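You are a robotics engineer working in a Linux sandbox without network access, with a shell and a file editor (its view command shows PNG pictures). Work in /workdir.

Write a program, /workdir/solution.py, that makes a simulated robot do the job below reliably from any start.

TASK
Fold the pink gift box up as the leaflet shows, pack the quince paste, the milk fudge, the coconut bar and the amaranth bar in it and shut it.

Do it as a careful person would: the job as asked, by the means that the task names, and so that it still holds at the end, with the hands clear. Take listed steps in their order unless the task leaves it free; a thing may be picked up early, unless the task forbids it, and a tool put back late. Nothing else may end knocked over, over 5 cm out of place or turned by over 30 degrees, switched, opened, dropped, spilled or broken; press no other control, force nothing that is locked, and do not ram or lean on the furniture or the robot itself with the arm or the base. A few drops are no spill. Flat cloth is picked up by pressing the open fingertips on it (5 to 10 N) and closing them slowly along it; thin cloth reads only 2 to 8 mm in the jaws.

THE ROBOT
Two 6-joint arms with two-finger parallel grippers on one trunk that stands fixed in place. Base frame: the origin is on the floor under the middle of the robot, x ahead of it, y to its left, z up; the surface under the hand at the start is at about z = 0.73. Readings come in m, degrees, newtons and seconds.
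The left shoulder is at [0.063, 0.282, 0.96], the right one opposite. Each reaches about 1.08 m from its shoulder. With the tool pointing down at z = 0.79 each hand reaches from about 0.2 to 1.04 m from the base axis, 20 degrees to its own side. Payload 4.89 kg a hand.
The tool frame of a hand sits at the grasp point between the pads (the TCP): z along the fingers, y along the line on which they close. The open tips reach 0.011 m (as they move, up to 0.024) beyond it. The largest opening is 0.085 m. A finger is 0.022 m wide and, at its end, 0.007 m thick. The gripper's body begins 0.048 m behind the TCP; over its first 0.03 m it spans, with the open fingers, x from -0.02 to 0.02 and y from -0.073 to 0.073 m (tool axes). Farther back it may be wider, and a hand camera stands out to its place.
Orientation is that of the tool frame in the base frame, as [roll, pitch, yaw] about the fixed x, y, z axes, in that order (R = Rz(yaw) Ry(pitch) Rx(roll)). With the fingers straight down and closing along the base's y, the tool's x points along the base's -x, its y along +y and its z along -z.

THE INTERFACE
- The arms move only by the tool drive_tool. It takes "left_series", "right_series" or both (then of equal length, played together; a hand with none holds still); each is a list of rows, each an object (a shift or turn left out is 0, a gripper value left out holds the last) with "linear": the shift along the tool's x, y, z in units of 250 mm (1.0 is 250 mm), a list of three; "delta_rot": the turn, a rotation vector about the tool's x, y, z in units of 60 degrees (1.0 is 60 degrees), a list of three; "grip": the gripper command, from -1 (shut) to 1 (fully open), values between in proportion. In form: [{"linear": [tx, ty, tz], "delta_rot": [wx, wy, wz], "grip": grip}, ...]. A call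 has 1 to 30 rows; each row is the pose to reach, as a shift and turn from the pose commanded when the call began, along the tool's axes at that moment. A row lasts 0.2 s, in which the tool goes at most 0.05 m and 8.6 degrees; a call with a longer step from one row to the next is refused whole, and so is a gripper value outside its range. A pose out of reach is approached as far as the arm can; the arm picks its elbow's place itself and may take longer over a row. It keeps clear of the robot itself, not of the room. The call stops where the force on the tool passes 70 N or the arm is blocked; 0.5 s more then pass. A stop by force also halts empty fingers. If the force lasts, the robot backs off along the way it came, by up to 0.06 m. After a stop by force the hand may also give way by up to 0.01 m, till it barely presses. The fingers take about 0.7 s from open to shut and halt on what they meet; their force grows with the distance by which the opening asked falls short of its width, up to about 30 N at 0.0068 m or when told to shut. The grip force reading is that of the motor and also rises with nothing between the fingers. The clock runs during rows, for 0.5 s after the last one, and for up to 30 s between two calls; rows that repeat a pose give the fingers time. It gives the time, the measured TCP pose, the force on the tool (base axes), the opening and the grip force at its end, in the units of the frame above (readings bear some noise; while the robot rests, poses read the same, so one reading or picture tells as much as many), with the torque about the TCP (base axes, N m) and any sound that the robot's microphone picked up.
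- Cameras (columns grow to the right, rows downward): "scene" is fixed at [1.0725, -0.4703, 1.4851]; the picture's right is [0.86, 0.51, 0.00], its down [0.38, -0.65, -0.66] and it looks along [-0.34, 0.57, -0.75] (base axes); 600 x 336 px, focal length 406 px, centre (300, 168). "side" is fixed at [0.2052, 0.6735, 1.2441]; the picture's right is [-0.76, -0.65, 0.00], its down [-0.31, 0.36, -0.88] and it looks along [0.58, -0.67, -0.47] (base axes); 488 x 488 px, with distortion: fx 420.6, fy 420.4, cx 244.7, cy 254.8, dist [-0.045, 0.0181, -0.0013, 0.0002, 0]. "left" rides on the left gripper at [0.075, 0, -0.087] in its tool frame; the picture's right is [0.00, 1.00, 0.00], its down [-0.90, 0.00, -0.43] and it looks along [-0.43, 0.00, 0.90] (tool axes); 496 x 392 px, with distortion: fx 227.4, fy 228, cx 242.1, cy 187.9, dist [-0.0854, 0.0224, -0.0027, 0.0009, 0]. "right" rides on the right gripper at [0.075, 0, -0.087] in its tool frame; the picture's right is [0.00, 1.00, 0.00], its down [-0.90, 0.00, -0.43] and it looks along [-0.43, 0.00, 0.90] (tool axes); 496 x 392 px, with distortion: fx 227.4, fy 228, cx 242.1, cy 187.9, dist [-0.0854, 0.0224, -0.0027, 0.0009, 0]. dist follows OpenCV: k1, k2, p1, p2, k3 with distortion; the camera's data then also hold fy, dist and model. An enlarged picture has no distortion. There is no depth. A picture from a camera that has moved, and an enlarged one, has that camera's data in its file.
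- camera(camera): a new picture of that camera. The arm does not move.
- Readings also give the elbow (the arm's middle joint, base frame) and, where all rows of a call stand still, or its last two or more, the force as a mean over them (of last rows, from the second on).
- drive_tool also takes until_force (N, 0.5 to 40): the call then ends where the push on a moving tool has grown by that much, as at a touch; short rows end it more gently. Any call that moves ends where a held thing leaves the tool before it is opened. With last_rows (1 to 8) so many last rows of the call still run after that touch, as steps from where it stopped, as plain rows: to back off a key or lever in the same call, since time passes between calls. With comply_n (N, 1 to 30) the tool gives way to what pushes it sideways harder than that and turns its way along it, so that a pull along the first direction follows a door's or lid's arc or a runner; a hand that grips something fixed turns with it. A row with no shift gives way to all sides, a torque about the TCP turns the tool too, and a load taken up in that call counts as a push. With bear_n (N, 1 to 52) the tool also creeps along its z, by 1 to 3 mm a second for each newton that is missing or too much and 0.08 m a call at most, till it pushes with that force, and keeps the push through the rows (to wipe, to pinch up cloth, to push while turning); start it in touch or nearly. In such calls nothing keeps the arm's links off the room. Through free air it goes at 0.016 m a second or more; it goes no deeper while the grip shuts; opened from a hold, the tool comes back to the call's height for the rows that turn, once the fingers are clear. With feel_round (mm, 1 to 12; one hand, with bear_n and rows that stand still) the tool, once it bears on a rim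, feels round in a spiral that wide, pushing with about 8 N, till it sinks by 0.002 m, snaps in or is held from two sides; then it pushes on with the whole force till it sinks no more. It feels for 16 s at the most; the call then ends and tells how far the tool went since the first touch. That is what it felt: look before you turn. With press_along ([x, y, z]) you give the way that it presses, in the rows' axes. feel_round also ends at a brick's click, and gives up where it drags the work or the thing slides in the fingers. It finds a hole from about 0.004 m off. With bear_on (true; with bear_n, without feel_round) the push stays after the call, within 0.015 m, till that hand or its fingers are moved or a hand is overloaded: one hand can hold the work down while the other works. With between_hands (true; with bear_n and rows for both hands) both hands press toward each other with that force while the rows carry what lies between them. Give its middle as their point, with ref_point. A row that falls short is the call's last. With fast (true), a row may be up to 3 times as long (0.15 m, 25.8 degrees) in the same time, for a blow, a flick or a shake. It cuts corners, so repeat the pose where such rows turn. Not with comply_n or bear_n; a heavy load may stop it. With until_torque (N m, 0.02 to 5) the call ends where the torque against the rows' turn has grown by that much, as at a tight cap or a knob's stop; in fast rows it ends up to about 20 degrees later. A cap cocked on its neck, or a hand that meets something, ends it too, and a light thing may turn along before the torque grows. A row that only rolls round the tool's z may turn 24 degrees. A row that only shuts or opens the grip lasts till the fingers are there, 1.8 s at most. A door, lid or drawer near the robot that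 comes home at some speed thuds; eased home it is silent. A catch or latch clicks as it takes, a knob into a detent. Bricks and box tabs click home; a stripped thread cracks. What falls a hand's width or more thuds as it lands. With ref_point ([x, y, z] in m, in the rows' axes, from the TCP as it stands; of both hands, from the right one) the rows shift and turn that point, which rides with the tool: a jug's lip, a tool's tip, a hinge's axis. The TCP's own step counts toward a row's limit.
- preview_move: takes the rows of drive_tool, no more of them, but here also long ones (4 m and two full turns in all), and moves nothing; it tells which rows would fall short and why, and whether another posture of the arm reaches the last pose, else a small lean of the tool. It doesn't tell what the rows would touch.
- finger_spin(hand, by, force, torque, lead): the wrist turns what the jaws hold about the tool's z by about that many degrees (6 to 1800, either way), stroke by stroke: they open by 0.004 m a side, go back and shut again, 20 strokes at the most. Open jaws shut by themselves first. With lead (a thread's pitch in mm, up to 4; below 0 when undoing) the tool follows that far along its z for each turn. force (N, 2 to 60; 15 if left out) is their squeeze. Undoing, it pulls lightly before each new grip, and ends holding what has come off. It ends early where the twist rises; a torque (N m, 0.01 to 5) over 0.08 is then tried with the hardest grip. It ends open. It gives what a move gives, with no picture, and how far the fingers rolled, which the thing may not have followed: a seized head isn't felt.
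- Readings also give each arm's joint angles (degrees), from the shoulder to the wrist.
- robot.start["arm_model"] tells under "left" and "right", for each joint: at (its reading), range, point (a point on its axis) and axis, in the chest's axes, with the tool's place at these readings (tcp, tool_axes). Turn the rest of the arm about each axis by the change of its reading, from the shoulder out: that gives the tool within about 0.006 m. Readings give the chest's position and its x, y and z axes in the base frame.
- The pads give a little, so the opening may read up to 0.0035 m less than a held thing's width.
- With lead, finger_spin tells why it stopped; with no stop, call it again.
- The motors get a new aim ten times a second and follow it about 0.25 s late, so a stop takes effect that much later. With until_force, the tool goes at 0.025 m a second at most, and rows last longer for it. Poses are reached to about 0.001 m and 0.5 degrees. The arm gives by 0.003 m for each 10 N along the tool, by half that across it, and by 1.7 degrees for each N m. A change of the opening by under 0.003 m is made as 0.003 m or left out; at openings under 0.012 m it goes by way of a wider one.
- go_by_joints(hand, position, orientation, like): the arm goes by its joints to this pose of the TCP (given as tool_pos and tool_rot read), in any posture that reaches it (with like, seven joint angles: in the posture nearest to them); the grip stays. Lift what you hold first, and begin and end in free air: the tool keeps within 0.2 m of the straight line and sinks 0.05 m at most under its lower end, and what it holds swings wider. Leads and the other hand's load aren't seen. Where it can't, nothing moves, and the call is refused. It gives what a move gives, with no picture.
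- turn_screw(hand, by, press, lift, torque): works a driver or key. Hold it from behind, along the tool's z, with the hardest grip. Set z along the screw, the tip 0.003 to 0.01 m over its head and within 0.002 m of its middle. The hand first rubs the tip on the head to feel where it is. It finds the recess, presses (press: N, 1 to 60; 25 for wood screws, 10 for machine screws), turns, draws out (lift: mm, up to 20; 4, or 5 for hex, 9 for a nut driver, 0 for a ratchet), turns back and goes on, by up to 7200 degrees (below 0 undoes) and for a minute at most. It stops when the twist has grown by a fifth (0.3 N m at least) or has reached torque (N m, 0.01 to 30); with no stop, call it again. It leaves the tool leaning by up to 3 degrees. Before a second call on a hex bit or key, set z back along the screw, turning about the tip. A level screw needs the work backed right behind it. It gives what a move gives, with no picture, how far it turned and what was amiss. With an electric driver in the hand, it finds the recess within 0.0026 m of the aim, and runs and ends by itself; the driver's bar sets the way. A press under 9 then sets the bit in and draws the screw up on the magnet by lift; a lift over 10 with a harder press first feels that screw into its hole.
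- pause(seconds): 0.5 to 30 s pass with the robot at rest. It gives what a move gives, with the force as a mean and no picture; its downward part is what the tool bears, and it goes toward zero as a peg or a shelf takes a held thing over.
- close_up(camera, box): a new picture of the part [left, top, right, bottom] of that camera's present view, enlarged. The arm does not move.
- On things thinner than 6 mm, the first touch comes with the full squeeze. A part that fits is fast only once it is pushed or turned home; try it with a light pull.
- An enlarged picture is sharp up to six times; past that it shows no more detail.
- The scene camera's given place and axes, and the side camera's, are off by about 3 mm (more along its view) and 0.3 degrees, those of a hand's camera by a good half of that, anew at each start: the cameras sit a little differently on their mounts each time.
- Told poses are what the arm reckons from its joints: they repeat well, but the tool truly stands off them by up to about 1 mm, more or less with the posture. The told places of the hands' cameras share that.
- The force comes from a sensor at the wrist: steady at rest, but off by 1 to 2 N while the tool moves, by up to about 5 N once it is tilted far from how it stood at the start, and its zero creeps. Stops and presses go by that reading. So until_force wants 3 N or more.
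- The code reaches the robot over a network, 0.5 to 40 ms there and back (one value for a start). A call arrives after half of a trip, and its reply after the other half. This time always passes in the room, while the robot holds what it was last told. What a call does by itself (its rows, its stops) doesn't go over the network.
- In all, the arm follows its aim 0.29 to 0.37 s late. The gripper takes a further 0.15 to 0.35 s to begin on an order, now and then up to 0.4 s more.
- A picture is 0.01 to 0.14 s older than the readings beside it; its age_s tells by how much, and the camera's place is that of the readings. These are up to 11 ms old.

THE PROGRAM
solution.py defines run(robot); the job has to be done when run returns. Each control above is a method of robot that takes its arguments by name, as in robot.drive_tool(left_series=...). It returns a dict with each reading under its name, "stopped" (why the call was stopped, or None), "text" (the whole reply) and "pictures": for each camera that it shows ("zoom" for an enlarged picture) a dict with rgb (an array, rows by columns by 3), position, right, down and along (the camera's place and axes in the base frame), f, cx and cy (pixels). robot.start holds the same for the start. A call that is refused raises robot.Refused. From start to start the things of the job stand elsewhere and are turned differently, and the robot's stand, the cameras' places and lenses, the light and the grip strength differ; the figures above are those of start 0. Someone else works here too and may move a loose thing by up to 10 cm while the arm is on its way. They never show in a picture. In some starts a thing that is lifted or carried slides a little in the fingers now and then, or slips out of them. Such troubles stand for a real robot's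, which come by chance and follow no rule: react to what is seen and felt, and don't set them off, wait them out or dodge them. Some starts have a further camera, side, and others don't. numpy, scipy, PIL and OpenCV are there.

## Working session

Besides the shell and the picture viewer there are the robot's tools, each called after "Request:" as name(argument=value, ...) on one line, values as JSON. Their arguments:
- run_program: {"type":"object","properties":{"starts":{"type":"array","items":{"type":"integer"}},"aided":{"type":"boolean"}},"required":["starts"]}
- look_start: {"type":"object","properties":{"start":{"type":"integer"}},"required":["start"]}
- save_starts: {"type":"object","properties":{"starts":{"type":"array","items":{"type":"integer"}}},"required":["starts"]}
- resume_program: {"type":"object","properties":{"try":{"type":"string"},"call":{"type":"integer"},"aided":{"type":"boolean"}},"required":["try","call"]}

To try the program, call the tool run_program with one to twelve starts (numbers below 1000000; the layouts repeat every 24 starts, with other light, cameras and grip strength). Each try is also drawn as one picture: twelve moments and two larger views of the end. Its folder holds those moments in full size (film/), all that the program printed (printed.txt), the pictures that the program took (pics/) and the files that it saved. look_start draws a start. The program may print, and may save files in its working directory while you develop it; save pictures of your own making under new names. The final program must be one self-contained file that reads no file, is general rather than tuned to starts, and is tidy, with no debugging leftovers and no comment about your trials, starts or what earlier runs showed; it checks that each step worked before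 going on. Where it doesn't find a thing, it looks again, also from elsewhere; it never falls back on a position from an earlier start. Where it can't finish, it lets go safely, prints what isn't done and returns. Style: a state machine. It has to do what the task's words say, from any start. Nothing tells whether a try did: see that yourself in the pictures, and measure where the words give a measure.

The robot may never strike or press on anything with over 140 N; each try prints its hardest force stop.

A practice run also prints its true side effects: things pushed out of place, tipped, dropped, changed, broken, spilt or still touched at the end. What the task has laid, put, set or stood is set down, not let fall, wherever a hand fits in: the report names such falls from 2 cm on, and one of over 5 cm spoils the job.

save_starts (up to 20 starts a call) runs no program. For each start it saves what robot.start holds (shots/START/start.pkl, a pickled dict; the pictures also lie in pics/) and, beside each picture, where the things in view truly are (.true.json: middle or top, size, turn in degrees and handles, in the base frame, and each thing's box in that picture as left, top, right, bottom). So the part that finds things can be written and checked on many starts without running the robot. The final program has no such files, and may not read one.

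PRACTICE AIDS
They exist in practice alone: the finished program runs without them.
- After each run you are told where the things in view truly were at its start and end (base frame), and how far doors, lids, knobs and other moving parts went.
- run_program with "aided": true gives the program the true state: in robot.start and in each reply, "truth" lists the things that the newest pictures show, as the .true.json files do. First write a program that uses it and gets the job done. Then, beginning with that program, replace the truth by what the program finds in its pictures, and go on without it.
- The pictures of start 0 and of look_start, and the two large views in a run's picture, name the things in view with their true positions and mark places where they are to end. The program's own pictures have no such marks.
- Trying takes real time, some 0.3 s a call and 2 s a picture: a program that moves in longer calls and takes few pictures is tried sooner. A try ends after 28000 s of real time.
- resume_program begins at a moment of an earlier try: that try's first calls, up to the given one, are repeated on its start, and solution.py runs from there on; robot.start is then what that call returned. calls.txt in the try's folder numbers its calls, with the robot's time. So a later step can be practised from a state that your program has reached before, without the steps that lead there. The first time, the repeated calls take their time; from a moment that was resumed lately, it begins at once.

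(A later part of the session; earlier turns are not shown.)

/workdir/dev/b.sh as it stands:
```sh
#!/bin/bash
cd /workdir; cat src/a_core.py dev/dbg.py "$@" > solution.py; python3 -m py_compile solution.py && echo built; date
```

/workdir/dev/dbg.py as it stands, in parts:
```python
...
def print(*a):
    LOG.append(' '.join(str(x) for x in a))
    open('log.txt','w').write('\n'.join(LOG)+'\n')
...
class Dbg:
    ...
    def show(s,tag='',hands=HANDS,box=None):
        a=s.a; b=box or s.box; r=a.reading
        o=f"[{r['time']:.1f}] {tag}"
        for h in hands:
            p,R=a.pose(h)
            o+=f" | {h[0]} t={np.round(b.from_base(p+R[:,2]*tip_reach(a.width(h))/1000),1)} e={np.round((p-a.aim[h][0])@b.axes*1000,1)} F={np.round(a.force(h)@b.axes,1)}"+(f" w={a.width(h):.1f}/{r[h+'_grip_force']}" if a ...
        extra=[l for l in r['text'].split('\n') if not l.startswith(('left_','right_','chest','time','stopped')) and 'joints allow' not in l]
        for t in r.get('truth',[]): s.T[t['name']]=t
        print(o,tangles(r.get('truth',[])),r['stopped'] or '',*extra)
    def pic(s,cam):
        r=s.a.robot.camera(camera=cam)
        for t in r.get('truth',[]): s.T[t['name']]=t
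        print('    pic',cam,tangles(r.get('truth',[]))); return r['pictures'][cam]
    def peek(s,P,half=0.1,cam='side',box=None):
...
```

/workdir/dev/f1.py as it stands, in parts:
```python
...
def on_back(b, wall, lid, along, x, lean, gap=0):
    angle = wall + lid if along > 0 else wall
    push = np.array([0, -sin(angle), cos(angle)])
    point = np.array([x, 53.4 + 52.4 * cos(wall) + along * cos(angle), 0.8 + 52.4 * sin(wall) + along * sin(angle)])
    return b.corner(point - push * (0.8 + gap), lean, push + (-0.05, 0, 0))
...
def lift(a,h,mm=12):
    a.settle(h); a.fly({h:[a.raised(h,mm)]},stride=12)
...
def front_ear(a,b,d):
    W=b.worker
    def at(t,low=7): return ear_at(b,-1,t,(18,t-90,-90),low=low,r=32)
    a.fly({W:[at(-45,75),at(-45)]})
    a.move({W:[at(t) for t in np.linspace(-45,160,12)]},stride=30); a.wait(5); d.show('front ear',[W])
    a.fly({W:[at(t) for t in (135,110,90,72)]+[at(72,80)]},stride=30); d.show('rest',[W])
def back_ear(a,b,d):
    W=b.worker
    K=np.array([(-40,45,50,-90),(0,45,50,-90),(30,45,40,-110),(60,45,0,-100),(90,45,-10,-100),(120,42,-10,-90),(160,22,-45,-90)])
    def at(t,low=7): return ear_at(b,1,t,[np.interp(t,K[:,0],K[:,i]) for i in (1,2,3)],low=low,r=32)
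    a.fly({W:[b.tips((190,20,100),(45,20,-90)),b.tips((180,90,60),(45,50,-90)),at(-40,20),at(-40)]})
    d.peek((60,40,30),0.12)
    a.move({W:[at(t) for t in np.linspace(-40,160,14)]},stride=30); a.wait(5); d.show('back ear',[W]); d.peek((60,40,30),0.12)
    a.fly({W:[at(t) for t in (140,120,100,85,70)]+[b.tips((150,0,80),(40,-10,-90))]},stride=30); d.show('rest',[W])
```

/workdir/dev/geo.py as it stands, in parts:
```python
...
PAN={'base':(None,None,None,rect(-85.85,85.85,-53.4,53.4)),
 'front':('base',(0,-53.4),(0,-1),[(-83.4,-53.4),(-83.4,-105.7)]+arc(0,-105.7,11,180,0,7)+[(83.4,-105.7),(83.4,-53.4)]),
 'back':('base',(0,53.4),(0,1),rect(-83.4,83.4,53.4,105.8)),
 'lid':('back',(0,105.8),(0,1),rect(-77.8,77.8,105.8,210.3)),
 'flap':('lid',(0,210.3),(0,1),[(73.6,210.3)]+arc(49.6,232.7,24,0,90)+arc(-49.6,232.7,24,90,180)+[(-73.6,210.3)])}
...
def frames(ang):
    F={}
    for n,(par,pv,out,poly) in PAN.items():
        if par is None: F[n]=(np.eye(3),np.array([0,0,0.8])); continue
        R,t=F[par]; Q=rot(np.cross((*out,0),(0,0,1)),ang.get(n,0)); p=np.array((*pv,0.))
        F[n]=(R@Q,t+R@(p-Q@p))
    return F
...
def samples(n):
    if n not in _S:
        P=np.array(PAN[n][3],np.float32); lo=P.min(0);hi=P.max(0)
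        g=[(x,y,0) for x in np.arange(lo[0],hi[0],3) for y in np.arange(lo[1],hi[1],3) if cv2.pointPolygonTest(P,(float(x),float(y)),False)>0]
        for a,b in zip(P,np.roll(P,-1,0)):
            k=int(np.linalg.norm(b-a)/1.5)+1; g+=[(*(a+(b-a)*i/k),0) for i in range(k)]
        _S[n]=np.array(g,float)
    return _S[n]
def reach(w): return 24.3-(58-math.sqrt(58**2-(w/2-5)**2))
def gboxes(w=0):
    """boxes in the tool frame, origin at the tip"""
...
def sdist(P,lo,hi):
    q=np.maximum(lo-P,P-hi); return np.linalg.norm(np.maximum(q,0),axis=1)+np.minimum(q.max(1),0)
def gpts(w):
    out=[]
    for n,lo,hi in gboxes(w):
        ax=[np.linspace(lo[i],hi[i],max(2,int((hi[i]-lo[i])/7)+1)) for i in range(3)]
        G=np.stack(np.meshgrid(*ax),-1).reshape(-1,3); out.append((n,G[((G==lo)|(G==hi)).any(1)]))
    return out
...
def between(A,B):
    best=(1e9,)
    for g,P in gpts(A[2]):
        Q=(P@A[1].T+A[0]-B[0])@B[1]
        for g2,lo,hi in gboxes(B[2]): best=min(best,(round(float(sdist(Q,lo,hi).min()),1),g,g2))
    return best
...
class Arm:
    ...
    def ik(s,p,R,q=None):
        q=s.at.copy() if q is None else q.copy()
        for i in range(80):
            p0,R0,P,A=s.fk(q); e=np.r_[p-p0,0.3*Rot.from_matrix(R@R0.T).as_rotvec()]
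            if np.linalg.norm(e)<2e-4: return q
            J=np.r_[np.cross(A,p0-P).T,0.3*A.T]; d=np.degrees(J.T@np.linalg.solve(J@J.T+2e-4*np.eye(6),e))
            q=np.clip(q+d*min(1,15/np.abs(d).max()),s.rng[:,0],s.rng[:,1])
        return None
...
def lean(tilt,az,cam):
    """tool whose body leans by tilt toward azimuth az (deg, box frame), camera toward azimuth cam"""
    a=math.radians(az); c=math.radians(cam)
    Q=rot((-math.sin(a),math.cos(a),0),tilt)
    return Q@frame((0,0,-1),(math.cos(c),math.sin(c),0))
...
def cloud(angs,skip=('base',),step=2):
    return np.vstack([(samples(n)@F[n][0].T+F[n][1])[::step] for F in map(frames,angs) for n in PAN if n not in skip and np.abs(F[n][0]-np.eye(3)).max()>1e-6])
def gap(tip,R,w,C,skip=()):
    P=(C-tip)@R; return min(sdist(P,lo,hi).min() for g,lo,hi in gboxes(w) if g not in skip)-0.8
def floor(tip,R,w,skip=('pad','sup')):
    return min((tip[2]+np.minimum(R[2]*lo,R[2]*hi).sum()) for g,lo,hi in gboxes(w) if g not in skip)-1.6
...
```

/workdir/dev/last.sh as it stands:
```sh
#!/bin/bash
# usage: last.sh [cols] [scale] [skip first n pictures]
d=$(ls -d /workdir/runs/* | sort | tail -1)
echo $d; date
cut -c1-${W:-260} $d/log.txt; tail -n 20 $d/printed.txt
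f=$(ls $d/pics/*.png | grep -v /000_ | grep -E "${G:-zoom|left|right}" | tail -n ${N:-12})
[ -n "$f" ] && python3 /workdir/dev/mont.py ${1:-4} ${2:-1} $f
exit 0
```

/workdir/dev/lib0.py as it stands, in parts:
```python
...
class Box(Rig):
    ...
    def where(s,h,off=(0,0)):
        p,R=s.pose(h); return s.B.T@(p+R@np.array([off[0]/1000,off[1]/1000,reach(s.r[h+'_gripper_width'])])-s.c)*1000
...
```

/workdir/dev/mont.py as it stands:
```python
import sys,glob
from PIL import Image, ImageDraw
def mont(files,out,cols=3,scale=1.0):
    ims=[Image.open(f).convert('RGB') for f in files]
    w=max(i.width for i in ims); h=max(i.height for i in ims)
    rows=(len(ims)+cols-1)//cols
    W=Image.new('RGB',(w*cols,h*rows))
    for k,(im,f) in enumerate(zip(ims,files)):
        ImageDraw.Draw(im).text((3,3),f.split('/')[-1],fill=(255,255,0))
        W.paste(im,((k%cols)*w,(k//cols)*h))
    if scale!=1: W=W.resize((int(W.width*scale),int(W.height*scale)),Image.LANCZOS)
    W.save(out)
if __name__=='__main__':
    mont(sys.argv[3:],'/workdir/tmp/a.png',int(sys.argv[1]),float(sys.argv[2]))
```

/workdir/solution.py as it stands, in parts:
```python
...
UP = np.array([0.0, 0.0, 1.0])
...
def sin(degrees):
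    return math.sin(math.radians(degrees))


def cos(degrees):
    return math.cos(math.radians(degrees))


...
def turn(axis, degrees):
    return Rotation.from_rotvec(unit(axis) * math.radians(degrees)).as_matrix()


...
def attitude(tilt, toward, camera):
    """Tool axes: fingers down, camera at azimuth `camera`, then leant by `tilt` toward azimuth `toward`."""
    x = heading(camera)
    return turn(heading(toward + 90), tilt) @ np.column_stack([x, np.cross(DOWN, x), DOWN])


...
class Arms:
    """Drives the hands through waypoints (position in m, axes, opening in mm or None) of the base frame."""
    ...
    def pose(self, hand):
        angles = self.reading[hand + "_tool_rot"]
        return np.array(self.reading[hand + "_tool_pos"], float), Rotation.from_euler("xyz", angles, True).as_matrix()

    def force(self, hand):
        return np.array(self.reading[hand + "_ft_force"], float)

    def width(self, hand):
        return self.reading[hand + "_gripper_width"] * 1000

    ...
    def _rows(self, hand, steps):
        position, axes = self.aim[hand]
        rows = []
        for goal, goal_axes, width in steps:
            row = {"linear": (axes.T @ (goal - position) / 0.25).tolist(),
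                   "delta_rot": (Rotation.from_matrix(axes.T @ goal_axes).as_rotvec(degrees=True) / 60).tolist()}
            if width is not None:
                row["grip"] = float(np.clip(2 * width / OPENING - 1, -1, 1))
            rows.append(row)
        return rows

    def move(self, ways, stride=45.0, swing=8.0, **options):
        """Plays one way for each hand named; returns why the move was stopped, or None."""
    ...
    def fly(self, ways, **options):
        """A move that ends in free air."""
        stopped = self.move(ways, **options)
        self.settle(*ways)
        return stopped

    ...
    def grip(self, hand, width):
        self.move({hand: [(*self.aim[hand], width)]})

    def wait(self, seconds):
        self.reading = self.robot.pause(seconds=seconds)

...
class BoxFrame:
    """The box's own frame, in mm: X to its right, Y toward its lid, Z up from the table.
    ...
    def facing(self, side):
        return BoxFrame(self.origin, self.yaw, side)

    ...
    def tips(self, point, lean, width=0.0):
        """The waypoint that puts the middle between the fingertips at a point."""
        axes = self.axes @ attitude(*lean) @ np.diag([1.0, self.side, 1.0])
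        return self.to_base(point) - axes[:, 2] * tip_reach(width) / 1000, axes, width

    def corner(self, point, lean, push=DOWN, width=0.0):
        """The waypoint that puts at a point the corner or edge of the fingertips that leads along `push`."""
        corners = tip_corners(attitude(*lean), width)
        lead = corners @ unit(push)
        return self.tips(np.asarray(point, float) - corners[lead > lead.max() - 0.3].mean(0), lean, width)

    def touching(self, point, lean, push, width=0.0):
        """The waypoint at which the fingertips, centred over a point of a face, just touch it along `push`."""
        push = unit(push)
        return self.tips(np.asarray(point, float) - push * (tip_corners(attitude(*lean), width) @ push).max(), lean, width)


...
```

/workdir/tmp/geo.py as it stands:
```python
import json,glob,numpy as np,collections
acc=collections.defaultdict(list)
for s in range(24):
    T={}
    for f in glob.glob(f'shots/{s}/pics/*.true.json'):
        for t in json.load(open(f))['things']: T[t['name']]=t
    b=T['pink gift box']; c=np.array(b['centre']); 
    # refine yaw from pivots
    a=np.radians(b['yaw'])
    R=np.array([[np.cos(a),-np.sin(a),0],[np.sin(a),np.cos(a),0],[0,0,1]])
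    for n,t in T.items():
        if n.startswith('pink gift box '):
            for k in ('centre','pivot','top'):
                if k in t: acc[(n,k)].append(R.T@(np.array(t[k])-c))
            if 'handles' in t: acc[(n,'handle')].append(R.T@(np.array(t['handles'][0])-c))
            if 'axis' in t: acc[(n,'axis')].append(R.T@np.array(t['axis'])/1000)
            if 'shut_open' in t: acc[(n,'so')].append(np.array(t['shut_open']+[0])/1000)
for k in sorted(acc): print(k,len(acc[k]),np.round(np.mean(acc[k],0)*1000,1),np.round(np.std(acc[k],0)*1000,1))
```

View /workdir/tmp/a.png

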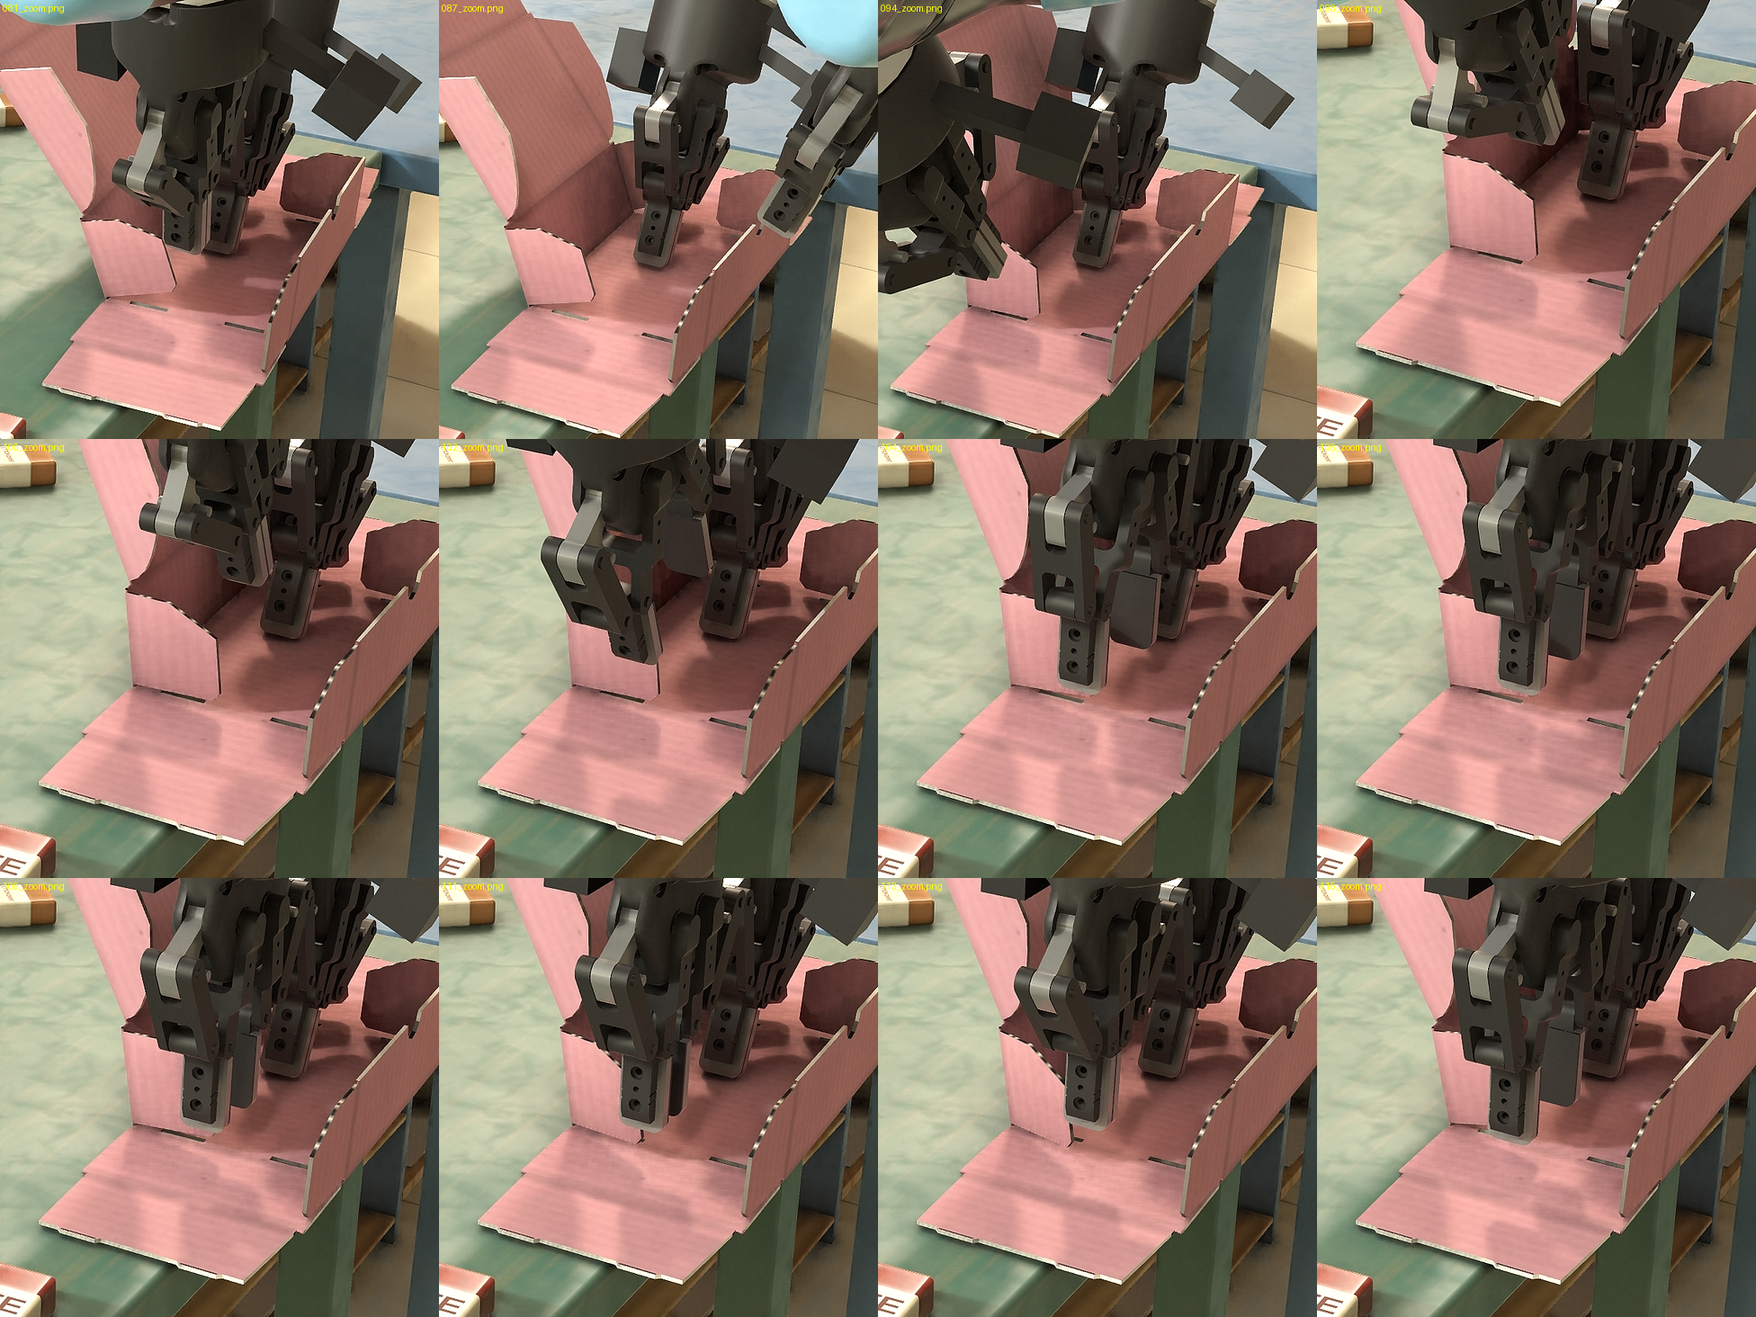

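```bash
cd /workdir; cat > dev/chk.py <<'EOF'
"""dry run of solution.py against the offline geometry"""
import sys; sys.path.insert(0,'/workdir/dev'); sys.path.insert(0,'/workdir')
import geo, numpy as np, builtins, importlib.util
from scipy.spatial.transform import Rotation as Rot
spec=importlib.util.spec_from_file_location('sol','/workdir/solution.py'); S=importlib.util.module_from_spec(spec); spec.loader.exec_module(S)
S.print=lambda *a:None
LIM=float(sys.argv[1]) if len(sys.argv)>1 else 6
class Fake:
    def __init__(s):
        s.p={'left':np.array([.5,.2,.95]),'right':np.array([.5,-.3,.95])}; s.R={h:S.attitude(0,0,180) for h in s.p}; s.w={h:0. for h in s.p}; s.t=0
        s.ang={}; s.active=(); s.box=None; s.q={h:None for h in s.p}; s.start=s.read(); s.n=0; s.shots=[]
    def read(s):
        r={'time':s.t,'stopped':None,'text':'','pictures':{}}
        for h in s.p: r.update({h+'_tool_pos':s.p[h].copy(),h+'_tool_rot':Rot.from_matrix(s.R[h]).as_euler('xyz',degrees=True),h+'_ft_force':[0,0,0],h+'_ft_torque':[0,0,0],h+'_gripper_width':s.w[h]/1000,h+'_grip_force':0})
        return r
    def tool(s,h):
        B=S.turn(S.UP,s.box.yaw); R=B.T@s.R[h]
        return (B.T@(s.p[h]-s.box.origin)*1000+R[:,2]*geo.reach(s.w[h]),R,s.w[h])
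    def drive_tool(s,**kw):
        s.n+=1; ser={h:kw[h+'_series'] for h in s.p if h+'_series' in kw}; p0=dict(s.p);R0=dict(s.R); worst={}
        F=geo.frames(s.ang); C={n:(geo.samples(n)@F[n][0].T+F[n][1])[::2] for n in geo.PAN if n not in s.active and np.abs(F[n][0]-np.eye(3)).max()>1e-6}
        def note(k,v,i):
            if v<worst.get(k,(1e9,))[0]: worst[k]=(v,i)
        N=len(next(iter(ser.values())))
        for i in range(N):
            pa=dict(s.p);Ra=dict(s.R); pb={};Rb={}
            for h,rows in ser.items():
                row=rows[i]; pb[h]=p0[h]+R0[h]@np.array(row['linear'])*0.25; Rb[h]=R0[h]@Rot.from_rotvec(np.array(row['delta_rot'])*60,degrees=True).as_matrix()
                if 'grip' in row: s.w[h]=(row['grip']+1)*42.5
            k=max(1,int(max(np.linalg.norm(pb[h]-pa[h]) for h in ser)/0.012))
            for j in range(1,k+1):
                for h in ser: s.p[h]=pa[h]+(pb[h]-pa[h])*j/k; s.R[h]=Ra[h]@Rot.from_rotvec(Rot.from_matrix(Ra[h].T@Rb[h]).as_rotvec()*j/k).as_matrix()
                for h in ser:
                    tip,R,w=s.tool(h); G=geo.gboxes(w)
                    for n,P in C.items():
                        Q=(P-tip)@R
                        if np.abs(Q[:,:2]).max(1).min()>120: continue
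                        for g,lo,hi in G: note((h[0],n),geo.sdist(Q,lo,hi).min()-0.8,(i,g))
                    for g,P in geo.gpts(w):
                        Q=(P@R.T+tip)@S.turn(S.UP,s.box.yaw).T+s.box.origin*1000
                        xe,ye=s.edge
                        d=np.minimum(np.maximum(xe-Q[:,0],Q[:,2]-730),np.maximum(Q[:,1]-ye,Q[:,2]-733)).min()
                        if d<(0 if g in('pad','sup') else 99): note((h[0],'table'),d,(i,g))
            b=geo.between(s.tool('left'),s.tool('right')); note(('both',''),b[0]-6,(i,b[1],b[2]))
            for h in ser:
                q=geo.ARM[h].ik(s.p[h],s.R[h],s.q[h])
                if q is None: note((h[0],'IK'),-1,(i,))
                else: s.q[h]=q
        s.t+=0.2*N+0.5
        bad=[f"{k[0]}:{k[1]} {v[0]:.0f}{v[1]}" for k,v in worst.items() if v[0]<LIM]
        if bad:
            import traceback
            fr=[f for f in traceback.extract_stack() if f.filename.endswith('solution.py') and f.name not in('move','fly','grip','bear','run')]
            print(f"{s.n} {'/'.join(f'{f.name}:{f.lineno}' for f in fr)} N={N}",'; '.join(bad).replace("'",''))
        return s.read()
    def pause(s,seconds): s.t+=seconds; return s.read()
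fake=Fake(); fake.edge=(570,-339)
class D:
    def __init__(s,a,box): s.box=box
    @property
    def box(s): return fake.box
    @box.setter
    def box(s,b): fake.box=b
    def show(s,*a,**k): pass
    def peek(s,*a,**k): pass
    def pic(s,*a,**k): pass
    def now(s,n): return 90
    def locate(s,b,*a): return b
    def state(s,*active,**ang):
        m=lambda n:n.replace('*','R' if fake.box.side>0 else 'L').replace('_','R' if fake.box.side>0 else 'L')
        fake.active=[m(n) for n in active]; fake.ang.update({m(k):v for k,v in ang.items()})
    def draw(s): fake.shots.append(geo.draw(fake.ang,[fake.tool(h) for h in fake.p]))
S.Dbg=D
S.run(fake); print('calls',fake.n,'time',round(fake.t))
if fake.shots:
    import cv2; cv2.imwrite('/workdir/tmp/b.png',np.vstack(fake.shots))
EOF
cat >> dev/dbg.py <<'EOF'
    def state(s,*a,**k): pass
    def draw(s): pass
    def locate(s,b,cam='side'):
        """box frame from the truth"""
        A=[];B=[]; s.T={}
        for P in ((-60,0,10),(60,0,10)): s.peek(P,0.1,cam,b)
        piv={'front wall':(0,-53.4),'back wall':(0,53.4),'left outer wall':(-85.85,0),'right outer wall':(85.85,0)}
        for n,t in s.T.items():
            if n=='pink gift box': A.append((0,0));B.append(t['centre'][:2]); yaw=t['yaw']
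            elif n[14:] in piv and n.startswith('pink'): A.append(piv[n[14:]]);B.append(t['pivot'][:2])
        A=np.array(A)/1000;B=np.array(B); p=A-A.mean(0);q=B-B.mean(0)
        th=math.degrees(math.atan2((p[:,0]*q[:,1]-p[:,1]*q[:,0]).sum(),(p*q).sum())) if len(A)>2 else yaw
        c=B.mean(0)-turn(UP,th)[:2,:2]@A.mean(0); print('    located',np.round(c*1000,1),round(th,1),len(A))
        return BoxFrame((*c,0.73),th,b.side)
EOF
cat > dev/f2.py <<'EOF'
def side_wall(a,b,d,cam='scene'):
    W=b.worker; Y=-6
    pk=lambda:d.peek((80,0,40),0.1,cam,b)
    def lift_at(t):
        rho=np.interp(t,(0,60),(102,92))
        n=np.array([-sin(t),0,cos(t)]); y=np.interp(t,(25,80),(-32,Y)); lean=(35,np.interp(t,(25,80),(-25,-15)),-90)
        return b.corner(np.array([85.85+rho*cos(t),y,0.8+rho*sin(t)])-0.8*n,lean,(-.3,0,1) if t<40 else n+(0,0,.3))
    L=(35,-25,-90); up=(-.3,0,1); d.state('outer*','top*','inner*')
    a.fly({W:[b.corner((210,-55,70),L,up),b.corner((205,-55,-9),L,up)]}); d.show('under',[W],b)
    a.move({W:[lift_at(t) for t in (-6,0,12,25,40,55,70,82,91)]},stride=20); pk(); d.show('91',[W],b)
    def over(p,s=40):
        n=np.array([-cos(p),0,-sin(p)]); lean=(np.interp(p,(0,65),(35,25)),np.interp(p,(0,65),(-15,0)),-90)
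        return b.touching(np.array([85.3-s*sin(p),Y,52.8+s*cos(p)])-0.8*n,lean,n)
    a.move({W:[over(p) for p in (5,20,35,50,65)]},stride=15); pk(); d.show('65',[W],b)
    def jaws(x,z,tilt,w):
        """inner edge of the inner fingertip at (x, z)"""
        return b.tips((x+w/2*cos(tilt),Y,z-w/2*sin(tilt)),(tilt,0,-90),w)
    x,z=85.3-40*sin(65),53.6+40*cos(65); d.state('outer*','top*','inner*','fear*','bear*')
    a.move({W:[jaws(x,z+1,25,w) for w in (12,22,32,42,50,50)]}); pk(); d.show('open',[W],b)
    a.move({W:[jaws(x,z,t,50) for x,z,t in ((44,58,18),(41,46,10),(39,36,4),(38,30,0))]},stride=6); pk(); d.show('astride',[W],b)
    for w in (36,24,14):
        a.move({W:[jaws(88-w,30,0,w)]*3},stride=4); pk(); d.show(f'w{w}',[W],b)
    a.move({W:[b.tips((83.4,Y,28),(0,0,-90),7)[:2]+(0,)]*5}); pk(); d.show('shut',[W],b)
    a.grip(W,30); pk(); d.show('open',[W],b); d.state(outer_=90,top_=90,inner_=90)
def upright(a,b,d,lid=18):
    W=b.worker; d.state('back','lid')
    a.fly({W:[b.tips((190,-20,100),(40,10,-90)),b.tips((180,130,80),(50,40,-90)),on_back(b,75,-20,25,55,(52,50,-90),8)]})
    a.move({W:[on_back(b,w,l,25,55,(52,50,-90)) for w,l in ((80,-16),(92,-12),(92,lid))]},stride=8); a.wait(3); d.peek((0,40,70),0.13); d.show('lid pushed',[W],b)
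    a.fly({W:[on_back(b,80,-16,25,55,(52,50,-90),6)]},stride=8); d.show('rest',[W],b); d.state(back=86,lid=-6)
    a.fly({W:[b.tips((180,130,80),(50,40,-90)),b.tips((190,-20,100),(40,10,-90))]}); d.peek((0,0,50),0.13)
PINCH=(28,180,180)
def pinch(a,b,d,x=-32):
    H=b.holder
    a.fly({H:[b.tips((x-60,-60,130),PINCH,30),b.tips((x-19,-56,66),PINCH,30),b.tips((x,-56,30),PINCH,30)]}); d.state('front')
    a.move({H:[b.tips((x,-53.4,30),PINCH,2)[:2]+(0,)]*3}); d.show('pinched',[H],b); d.state(front=90)
def unpinch(a,b,d,x=-32):
    H=b.holder; d.state('front')
    a.grip(H,24); a.fly({H:[b.tips((x-19,-55,66),PINCH,24),b.tips((x-110,-60,120),PINCH,24)]}); d.state()
def run(robot):
    a=Arms(robot); b=BoxFrame((0.591,-0.078,0.73),-90.03); d=Dbg(a,b)
    a.fly({'right':[b.tips((170,-10,110),(30,0,-90))]}); d.state(front=82,back=78,lid=-16,fearR=92,bearR=88,fearL=-12,bearL=-12)
    n=b.facing(-1); d.box=n
    pinch(a,n,d)
    lift(a,'left'); a.fly({'left':[b.tips((-70,0,100),(25,180,-90)),b.tips((-190,-10,110),(30,180,-90))]})
    b=n
    d.state('bear*'); back_ear(a,b,d); d.state('fear*',bear_=90); front_ear(a,b,d); d.state(fear_=90); d.peek((0,0,40),0.13)
    upright(a,b,d)
    side_wall(a,b,d,'side')
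EOF
dev/b.sh dev/f1.py dev/f2.py; time python3 dev/chk.py
```

```text
built
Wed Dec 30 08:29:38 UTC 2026
7 back_ear:284 N=22 l:wingL -8(6, knuck)
13 upright:313 N=8 l:flap -12(7, palm); l:wingL -9(7, knuck)
14 upright:314 N=5 l:flap -10(0, palm); l:wingL -9(0, knuck)
calls 25 time 63
real	0m5.645s
user	0m5.627s
sys	0m0.060s
```

```bash
cd /workdir; sed -i 's/b.tips((180,90,60),(45,50,-90)),at(-40,20),at(-40)/b.tips((170,95,30),(45,50,-90)),at(-40)/' dev/f1.py; sed -i "s/d.state('back','lid')/d.state('back','lid','flap','wing*')/" dev/f2.py; dev/b.sh dev/f1.py dev/f2.py; python3 dev/chk.py 9; cat > tmp/d7.py <<'EOF'
import sys; sys.path.insert(0,'/workdir/dev')
from geo import *
import itertools
def sup(R,n,w=0):
    C=np.array([(x,y,0) for x in(-11,11) for y in(-6.5-w/2,6.5+w/2)])@R.T; return (C@n).max()
s=lambda a:math.sin(math.radians(a)); c=lambda a:math.cos(math.radians(a))
for t in (-40,-10,30,60,90,120,145,160):
    res=[]
    C=cloud([dict(front=88,back=b,lid=l,bearR=max(t,-12),fearR=-12) for b,l in((80,-20),(88,-8))],skip=('base','bearR'),step=2)
    E=cloud([dict(back=b,bearR=max(t,-12)) for b in (80,88)],skip=[n for n in PAN if n!='bearR'],step=2)
    for tilt,az,cam in itertools.product((15,25,35,45,52),range(-80,81,20),(-150,-120,-90,-60,-30,0)):
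        R=lean(tilt,az,cam); n=np.array([-s(t),-c(t),0]); tip=np.array([83.4+32*c(t),53.4-32*s(t),7+sup(R,np.array([0,0,-1.]))])-n*(0.8+sup(R,n))
        g=min(gap(tip,R,0,C),floor(tip,R,0),gap(tip,R,0,E,('pad','sup'))+4)
        res.append((round(float(g)),tilt,az,cam,round(float(gap(tip,R,0,E)))))
    print(t,sorted([r for r in res if r[-1]>-9],key=lambda r:-r[0])[:9])
EOF
python3 tmp/d7.py
```

```text
built
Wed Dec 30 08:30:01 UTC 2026
7 back_ear:284 N=22 l:wingL -8(6, knuck)
10 front_ear:276 N=12 l:front 9(6, link)
calls 25 time 63
-40 [(14, 52, 40, -120, 8), (14, 52, 60, -90, 11), (14, 52, 80, -60, 12), (13, 52, 20, -150, 3), (12, 45, 20, 0, 7), (12, 52, 20, -120, 7), (12, 52, 40, -90, 11), (11, 52, 40, -150, 7), (11, 52, 60, -120, 9)]
-10 [(21, 52, 40, -120, -2), (18, 52, 20, -150, -5), (17, 52, 60, -90, -2), (16, 45, -40, 0, -5), (16, 52, 0, -150, -5), (15, 45, -60, -30, -4), (15, 45, -20, 0, -4), (15, 45, 0, -30, -4), (15, 45, 20, 0, -4)]
30 [(20, 52, 20, -150, 0), (19, 45, 20, -30, -2), (18, 45, 0, -30, -4), (18, 52, 0, -150, -1), (17, 45, 0, -60, -2), (16, 45, -20, -60, -4), (15, 45, -20, 0, -4), (15, 45, 0, 0, -3), (15, 45, 20, -150, -1)]
60 [(19, 45, -20, -60, -3), (18, 45, 0, -30, 0), (17, 45, -40, -90, -2), (17, 45, -20, -90, -1), (17, 45, 0, -60, -2), (16, 35, -20, -30, -2), (16, 45, -40, -150, 0), (16, 45, -40, -120, -1), (16, 45, 20, -30, -1)]
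90 [(21, 35, -20, -30, 1), (21, 45, -20, -60, 0), (20, 35, -20, -60, 0), (19, 45, -40, -90, 0), (18, 45, -60, -90, -2), (18, 45, 0, -30, 1), (17, 35, -40, -90, -2), (17, 45, -20, -90, 0), (17, 45, 0, -60, 1)]
120 [(22, 35, -60, -90, 1), (21, 35, -40, -90, 1), (20, 25, -40, -60, 1), (20, 45, -20, -60, 2), (18, 35, -80, -90, 0), (18, 45, -40, -90, 1), (17, 45, -20, -90, 1), (16, 25, -60, -90, 0), (16, 35, -20, -60, 1)]
145 [(19, 35, -80, -90, 1), (18, 25, -80, -90, 1), (18, 25, -60, -90, 2), (17, 25, -40, -90, 1), (17, 35, -60, -90, 1), (17, 35, -40, -90, 1), (16, 45, -20, -90, 1), (15, 25, -80, -120, 0), (15, 35, -40, -60, 1)]
160 [(12, 15, -80, -90, 1), (12, 25, -80, -90, 1), (12, 25, -60, -90, 1), (12, 25, -40, -90, 1), (12, 35, -80, -90, 1), (11, 35, -60, -90, 1), (11, 35, -40, -90, 1), (11, 45, -60, -90, 2), (10, 25, -80, -120, 1)]
```

```bash
cd /workdir; grep -n "def back_ear" -A9 dev/f1.py; sed -n 284p solution.py
```

```text
46:def back_ear(a,b,d):
47-    W=b.worker
48-    K=np.array([(-40,45,50,-90),(0,45,50,-90),(30,45,40,-110),(60,45,0,-100),(90,45,-10,-100),(120,42,-10,-90),(160,22,-45,-90)])
49-    def at(t,low=7): return ear_at(b,1,t,[np.interp(t,K[:,0],K[:,i]) for i in (1,2,3)],low=low,r=32)
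50-    a.fly({W:[b.tips((190,20,100),(45,20,-90)),b.tips((170,95,30),(45,50,-90)),at(-40)]})
51-    d.peek((60,40,30),0.12)
52-    a.move({W:[at(t) for t in np.linspace(-40,160,14)]},stride=30); a.wait(5); d.show('back ear',[W]); d.peek((60,40,30),0.12)
53-    a.fly({W:[at(t) for t in (140,120,100,85,70)]+[b.tips((150,0,80),(40,-10,-90))]},stride=30); d.show('rest',[W])
    a.move({W:[at(t) for t in np.linspace(-40,160,14)]},stride=30); a.wait(5); d.show('back ear',[W]); d.peek((60,40,30),0.12)
```

```bash
cd /workdir; cat >> dev/geo.py <<'EOF'
def sup(R,n,w=0):
    C=np.array([(x,y,0) for x in(-11,11) for y in(-6.5-w/2,6.5+w/2)])@R.T; return (C@n).max()
def plan(stations,cands,score,maxturn=20,cap=14,turncost=0.03):
    """orientation per station: best clearance with small turns"""
    Rs=np.array([lean(*c) for c in cands]); tr=np.einsum('aij,bij->ab',Rs,Rs); D=np.degrees(np.arccos(np.clip((tr-1)/2,-1,1)))
    G=np.array([[score(s,R) for R in Rs] for s in stations]); cost=np.exp(-np.minimum(G,cap)/3)*100+0.004*np.array([c[0] for c in cands])
    T=np.where(D<=maxturn,D*turncost,1e9); acc=cost[0]; back=[]
    for c in cost[1:]:
        M=acc[:,None]+T; back.append(M.argmin(0)); acc=M.min(0)+c
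    k=[acc.argmin()]
    for b in back[::-1]: k.append(b[k[-1]])
    return [(s,cands[i],round(float(G[j,i]))) for j,(s,i) in enumerate(zip(stations,k[::-1]))]
sn=lambda a:math.sin(math.radians(a)); cs=lambda a:math.cos(math.radians(a))
EOF
cat > tmp/d7.py <<'EOF'
import sys; sys.path.insert(0,'/workdir/dev')
from geo import *
import itertools,functools
@functools.cache
def cl(t): return (cloud([dict(front=88,back=b,lid=l,bearR=max(t,-12),fearR=-12) for b,l in((78,-20),(88,-8))],skip=('base','bearR','fearL','bearL','wingL'),step=4),cloud([dict(back=b,bearR=max(t,-12)) for b in (80,88)],skip=[n for n in PAN if n!='bearR'],step=3))
def score(t,R):
    C,E=cl(t); n=np.array([-sn(t),-cs(t),0]); tip=np.array([83.4+32*cs(t),53.4-32*sn(t),7+sup(R,np.array([0,0,-1.]))])-n*(0.8+sup(R,n))
    return min(gap(tip,R,0,C),floor(tip,R,0),gap(tip,R,0,E,('pad','sup'))+6,(gap(tip,R,0,E)+7)*3 if t>-20 else gap(tip,R,0,E)+8)
for p in plan((-40,-20,0,20,40,60,80,100,120,140,160),list(itertools.product((22,30,38,45,52),range(-75,76,15),(-120,-105,-90,-75,-60,-45,-30))),score,22): print(p)
EOF
time python3 tmp/d7.py
```

```text
(-40, (52, 45, -105), 18)
(-20, (52, 45, -105), 10)
(0, (52, 30, -120), 13)
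(20, (52, 15, -120), 10)
(40, (52, 0, -120), 10)
(60, (45, -15, -120), 9)
(80, (38, -15, -105), 16)
(100, (38, -30, -105), 20)
(120, (38, -30, -105), 20)
(140, (38, -30, -105), 17)
(160, (38, -30, -105), 12)
real	0m28.914s
user	0m29.001s
sys	0m0.060s
```

```bash
cd /workdir; python3 - <<'EOF'
s=open('dev/f1.py').read()
s=s.replace("K=np.array([(-40,45,50,-90),(0,45,50,-90),(30,45,40,-110),(60,45,0,-100),(90,45,-10,-100),(120,42,-10,-90),(160,22,-45,-90)])","K=np.array([(-20,52,45,-105),(0,52,30,-118),(20,52,15,-118),(40,51,-3,-118),(60,45,-20,-112),(80,38,-25,-105),(120,38,-30,-105),(160,34,-40,-95)])")
s=s.replace("b.tips((170,95,30),(45,50,-90))","b.tips((170,95,30),(52,45,-105))").replace("b.tips((150,0,80),(40,-10,-90))","b.tips((150,0,80),(40,-20,-100))")
open('dev/f1.py','w').write(s)
EOF
dev/b.sh dev/f1.py dev/f2.py; python3 dev/chk.py 9
```

```text
built
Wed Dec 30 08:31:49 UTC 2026
7 back_ear:284 N=19 l:wingL 4(5, link)
10 front_ear:276 N=12 l:front 9(6, link)
calls 25 time 62
```

Request:
resume_program(try="029_start7", call=41, aided=true)

```text
start 7: the program ran to its end; ended at 167 s after 43 calls; force stops 0; side effects: sweets box front is still touched; sweets box left inner is still touched; picture: runs/032_start7/film.png
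truly, at the start (base frame, m): pink gift box middle [0.775, -0.052, 0.731], turned -98.0 degrees; quince paste middle [0.608, 0.176, 0.739], turned 96.0 degrees; pink gift box inside top [0.779, -0.052, 0.732], turned -98.0 degrees; milk fudge middle [0.85, -0.25, 0.739], turned -138.0 degrees; coconut bar middle [0.983, -0.207, 0.739], turned 64.0 degrees; amaranth bar middle [0.685, 0.267, 0.739], turned 85.0 degrees; brass wing nut middle [0.79, 0.397, 0.83], turned -90.0 degrees; pink gift box right front ear middle [0.683, -0.146, 0.731], turned to -0.0 degrees (shut 90.0, open 0.0); pink gift box right inner wall middle [0.751, -0.218, 0.731], turned to 0.0 degrees (shut 90.0, open 0.0); pink gift box right wall top middle [0.755, -0.191, 0.731], turned to 0.0 degrees (shut 90.0, open 0.0); pink gift box right outer wall middle [0.759, -0.163, 0.731], turned to -0.0 degrees (shut 90.0, open 0.0); mill bridge middle [0.79, 0.461, 0.819], turned -90.0 degrees; pink gift box left front ear middle [0.714, 0.065, 0.731], turned to -0.0 degrees (shut 90.0, open 0.0); pink gift box front wall middle [0.697, -0.04, 0.731], turned to 0.0 degrees (shut 90.0, open 0.0); pink gift box left inner wall middle [0.8, 0.114, 0.731], turned to 0.0 degrees (shut 90.0, open 0.0); pink gift box left wall top middle [0.796, 0.087, 0.731], turned to 0.0 degrees (shut 90.0, open 0.0)
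truly, at the end (base frame, m): pink gift box middle [0.592, -0.079, 0.731], turned -90.0 degrees; quince paste middle [0.608, 0.176, 0.739], turned 96.0 degrees; pink gift box inside top [0.596, -0.079, 0.732], turned -90.0 degrees; milk fudge middle [0.85, -0.24, 0.739], turned -138.0 degrees; coconut bar middle [0.983, -0.207, 0.739], turned 64.0 degrees; amaranth bar middle [0.685, 0.267, 0.739], turned 85.0 degrees; pink gift box left inner wall middle [0.592, 0.012, 0.78], turned to 5.9 degrees (shut 90.0, open 0.0); pink gift box left wall top middle [0.592, 0.039, 0.771], turned to 106.4 degrees (shut 90.0, open 0.0); pink gift box left front ear middle [0.562, 0.003, 0.755], turned to 93.6 degrees (shut 90.0, open 0.0); pink gift box left outer wall middle [0.592, 0.024, 0.751], turned to 49.2 degrees (shut 90.0, open 0.0); pink gift box left back ear middle [0.624, 0.006, 0.757], turned to 84.7 degrees (shut 90.0, open 0.0); pink gift box front wall middle [0.538, -0.079, 0.757], turned to 89.9 degrees (shut 90.0, open 0.0); pink gift box right front ear middle [0.561, -0.161, 0.756], turned to 92.2 degrees (shut 90.0, open 0.0); pink gift box left lid wing middle [0.65, 0.018, 0.837], turned to -1.1 degrees (shut 90.0, open 0.0); pink gift box right back ear middle [0.623, -0.163, 0.757], turned to 88.0 degrees (shut 90.0, open 0.0); pink gift box right outer wall middle [0.591, -0.191, 0.731], turned to 0.1 degrees (shut 90.0, open 0.0)
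truly, parts that move: pink gift box right front ear turns from 90 (shut) to 0 (open) degrees: -0 at the start, -0 to 92.2 on the way, 92.2 at the end; pink gift box right inner wall turns from 90 (shut) to 0 (open) degrees: 0 at the start, 0 to 0 on the way, -0 at the end; pink gift box right wall top turns from 90 (shut) to 0 (open) degrees: 0 at the start, 0 to 0.1 on the way, 0.1 at the end; pink gift box right outer wall turns from 90 (shut) to 0 (open) degrees: -0 at the start, -0 to 0.1 on the way, 0.1 at the end; pink gift box left front ear turns from 90 (shut) to 0 (open) degrees: -0 at the start, -12.2 to 160.1 on the way, 93.6 at the end; pink gift box front wall turns from 90 (shut) to 0 (open) degrees: 0 at the start, 0 to 92 on the way, 89.9 at the end; pink gift box left inner wall turns from 90 (shut) to 0 (open) degrees: 0 at the start, 0 to 13.1 on the way, 5.9 at the end; pink gift box left wall top turns from 90 (shut) to 0 (open) degrees: 0 at the start, 0 to 106.4 on the way, 106.4 at the end
```

```bash
cd /workdir; W=230 dev/last.sh 4 0.8
```

```text
/workdir/runs/032_start7
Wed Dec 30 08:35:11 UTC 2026
[96.8] pinched | r t=[-31.6 -53.2  30.6] e=[0.3 0.2 0.6] F=[-2.9 -1.9 -0.6] w=1.9/17.2 box 591,-78,1,-90 fw=90.2 rfe=92.2 bw=77.6 lbe=-11.4 lfe=-12.2 rbe=88 l=-15.6 
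    peek box 592,-78,1,-90 lbe=-11.4 fw=90 rfe=92.2 llw=-1.1 rbe=88 bw=77.5
[112.3] back ear | l t=[57.  31.  13.8] e=[-0.4 -0.4  0.3] F=[0.6 0.1 0.9] box 592,-79,1,-90 lbe=149.2 fw=89.9 rfe=92.2 bw=76.7 lfe=-12.2 llw=-1.1 rbe=88 
    peek box 592,-79,1,-90 lbe=149.2 fw=89.8 rfe=92.2 bw=76.7 lfe=-12.2 llw=-1.1 rbe=88
[114.8] rest | l t=[149.6  -0.3  79.6] e=[0. 0. 0.] F=[ 0.4 -0.8  1.1] box 592,-78,1,-90 fw=90.1 rfe=92.2 rbe=88 lfe=-12.2 lbe=86.9 llw=-1.1 
[125.9] front ear | l t=[ 57.4 -30.5  11.2] e=[-0.2 -0.   0.3] F=[ 1.  -0.2  0.2] box 592,-78,1,-90 lfe=160.1 fw=90 rfe=92.2 lbe=86.9 rbe=88 bw=76.3 
[128.0] rest | l t=[102.1 -26.3  83. ] e=[0. 0. 0.] F=[-0.  -0.2  0.5] box 592,-79,1,-90 fw=90 rfe=92.2 lfe=93.6 rbe=88 lbe=86.9 llw=-1.1 
    peek box 592,-79,1,-90 fw=90 rfe=92.2 lfe=93.6 rbe=88 lbe=86.9 llw=-1.1
    peek box 591,-79,2,-90 t2 fw=92 llw=-1.1 rfe=92.2 l=9.4 lbe=86.9 bw=92 rbe=88 tf=1.1 lfe=93.6
[136.8] lid pushed | l t=[48.1 54.5 74.3] e=[0.6 1.  0.7] F=[1.7 0.2 1.7] box 591,-79,2,-90 t2 fw=92 llw=-1.1 rfe=92.2 l=9.4 lbe=86.9 bw=92 rbe=88 tf=1.1 lfe=93.6 
[138.5] rest | l t=[58.9 87.1 61.7] e=[0. 0. 0.] F=[ 1.3 -2.8  1.2] box 592,-79,1,-90 fw=90 rfe=92.2 llw=-1.1 lbe=86.9 l=2.1 rbe=88 bw=86 lfe=93.6 
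    peek box 592,-79,1,-90 fw=90 rfe=92.2 rbe=88 bw=85.4 lfe=93.6 l=2 llw=-1.1
[142.4] under | l t=[210.5 -65.8 -14.9] e=[0. 0. 0.] F=[-0.9  0.3  1.4] box 592,-79,1,-90 fw=90.1 rfe=92.2 rbe=88 bw=85.2 lfe=93.6 l=2 
    peek box 592,-79,1,-90 liw=6.2 fw=89.8 rfe=92.2 lwt=6.7 llw=-1.1 low=85.4 lfe=93.6 lbe=88.8 rbe=88
[146.1] 91 | l t=[89.4 -5.5 88.7] e=[-1.1  0.2 -0.4] F=[ 1.3 -0.5  0.6] box 592,-79,1,-90 liw=6.2 fw=89.8 rfe=92.2 lwt=6.8 llw=-1.1 low=85.4 lfe=93.6 lbe=88.8 rbe=88 
    peek box 592,-79,1,-90 liw=13.1 lwt=53.2 fw=90 rfe=92.2 low=90.6 lfe=93.6 lbe=91.1 llw=-1.1 l=1.8 rbe=88
[147.8] 65 | l t=[48.9 -5.8 70.6] e=[-0.6  0.3  0.2] F=[ 1.3 -0.9  1.9] box 592,-79,1,-90 liw=13.1 lwt=53.2 fw=90 rfe=92.2 low=90.6 lfe=93.6 lbe=91.1 llw=-1.1 l=1.8 rbe=88 
    peek box 592,-79,1,-90 liw=9.5 fw=89.9 rfe=92.2 lwt=102.5 lfe=93.6 low=47.3 lbe=83.4 llw=-1.1 rbe=88
[149.8] open | l t=[71.8 -5.3 61.7] e=[0.  0.8 0.9] F=[0.8 0.7 3.7] w=49.9/0.4 box 592,-79,1,-90 liw=9.5 fw=89.9 rfe=92.2 lwt=102.5 lfe=93.6 low=47.3 lbe=83.4 llw=-1.1 rbe=88 
    peek box 592,-79,1,-90 liw=7.6 lwt=95.7 low=76.8 lfe=134.5 fw=89.8 lbe=132.2 rfe=92.2 llw=-1.1 bw=86.2 rbe=88
[152.6] astride | l t=[62.9 -4.5 33.4] e=[-0.2  1.4  2.5] F=[1.  0.4 4.9] w=54.7/1.8 box 592,-79,1,-90 liw=7.6 lwt=95.7 low=76.9 lfe=135.2 fw=89.8 lbe=132.4 rfe=92.2 llw=-1.1 bw=86.2 rbe=88 
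    peek box 592,-79,1,-90 liw=9 lwt=96.3 low=69.1 lfe=93.7 lbe=99 fw=89.9 rfe=92.2 llw=-1.1 bw=84.9 rbe=88
[154.1] w36 | l t=[69.4 -4.9 35.1] e=[-0.6  1.   2.9] F=[-1.   0.4  7.5] w=50.9/5.2 box 592,-79,1,-90 liw=9 lwt=96.3 low=69.1 lfe=93.7 lbe=99 fw=89.9 rfe=92.2 llw=-1.1 bw=84.9 rbe=88 
    peek box 592,-79,1,-90 liw=11 lwt=96.4 lfe=93.6 low=61.5 lbe=85.6 fw=89.9 rfe=92.2 llw=-1.1 rbe=88
[156.3] w24 | l t=[74.4 -4.9 35.4] e=[-1.6  1.1  2.9] F=[-3.   1.2  6.1] w=46.4/6.5 box 592,-79,1,-90 liw=11 lwt=96.4 lfe=93.6 low=61.5 lbe=85.6 fw=89.9 rfe=92.2 llw=-1.1 rbe=88 
    peek box 592,-79,1,-90 liw=9.8 lwt=100.8 lfe=93.6 low=54.4 lbe=85.1 fw=89.8 rfe=92.2 llw=-1.1 rbe=88
[158.6] w14 | l t=[79.7 -5.  35.3] e=[-1.3  1.1  2.7] F=[-2.2  0.3  6.9] w=44.5/6.6 box 592,-79,1,-90 liw=9.8 lwt=100.8 lfe=93.6 low=54.4 lbe=85.1 fw=89.8 rfe=92.2 llw=-1.1 rbe=88 
    peek box 592,-78,1,-90 liw=10.3 lwt=101.4 lfe=93.6 low=52.7 lbe=85.2 fw=89.8 rfe=92.2 llw=-1.1 rbe=88
[160.3] shut | l t=[81.  -5.  34.9] e=[-2.3  1.   4.3] F=[-3.9 -0.2 10.1] w=44.5/7.0 box 592,-78,1,-90 liw=10.3 lwt=101.4 lfe=93.6 low=52.7 lbe=85.2 fw=89.8 rfe=92.2 llw=-1.1 rbe=88 
    peek box 592,-79,1,-90 liw=5.9 lwt=106.4 lfe=93.6 low=49.2 lbe=84.7 fw=89.9 rfe=92.2 llw=-1.1 rbe=88
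[166.9] open | l t=[83.  -4.5 36.4] e=[-0.5  1.5  6.2] F=[ 1.1 -0.2  3. ] w=41.9/6.8 box 592,-79,1,-90 liw=5.9 lwt=106.4 lfe=93.6 low=49.2 lbe=84.7 fw=89.9 rfe=92.2 llw=-1.1 rbe=88 
```

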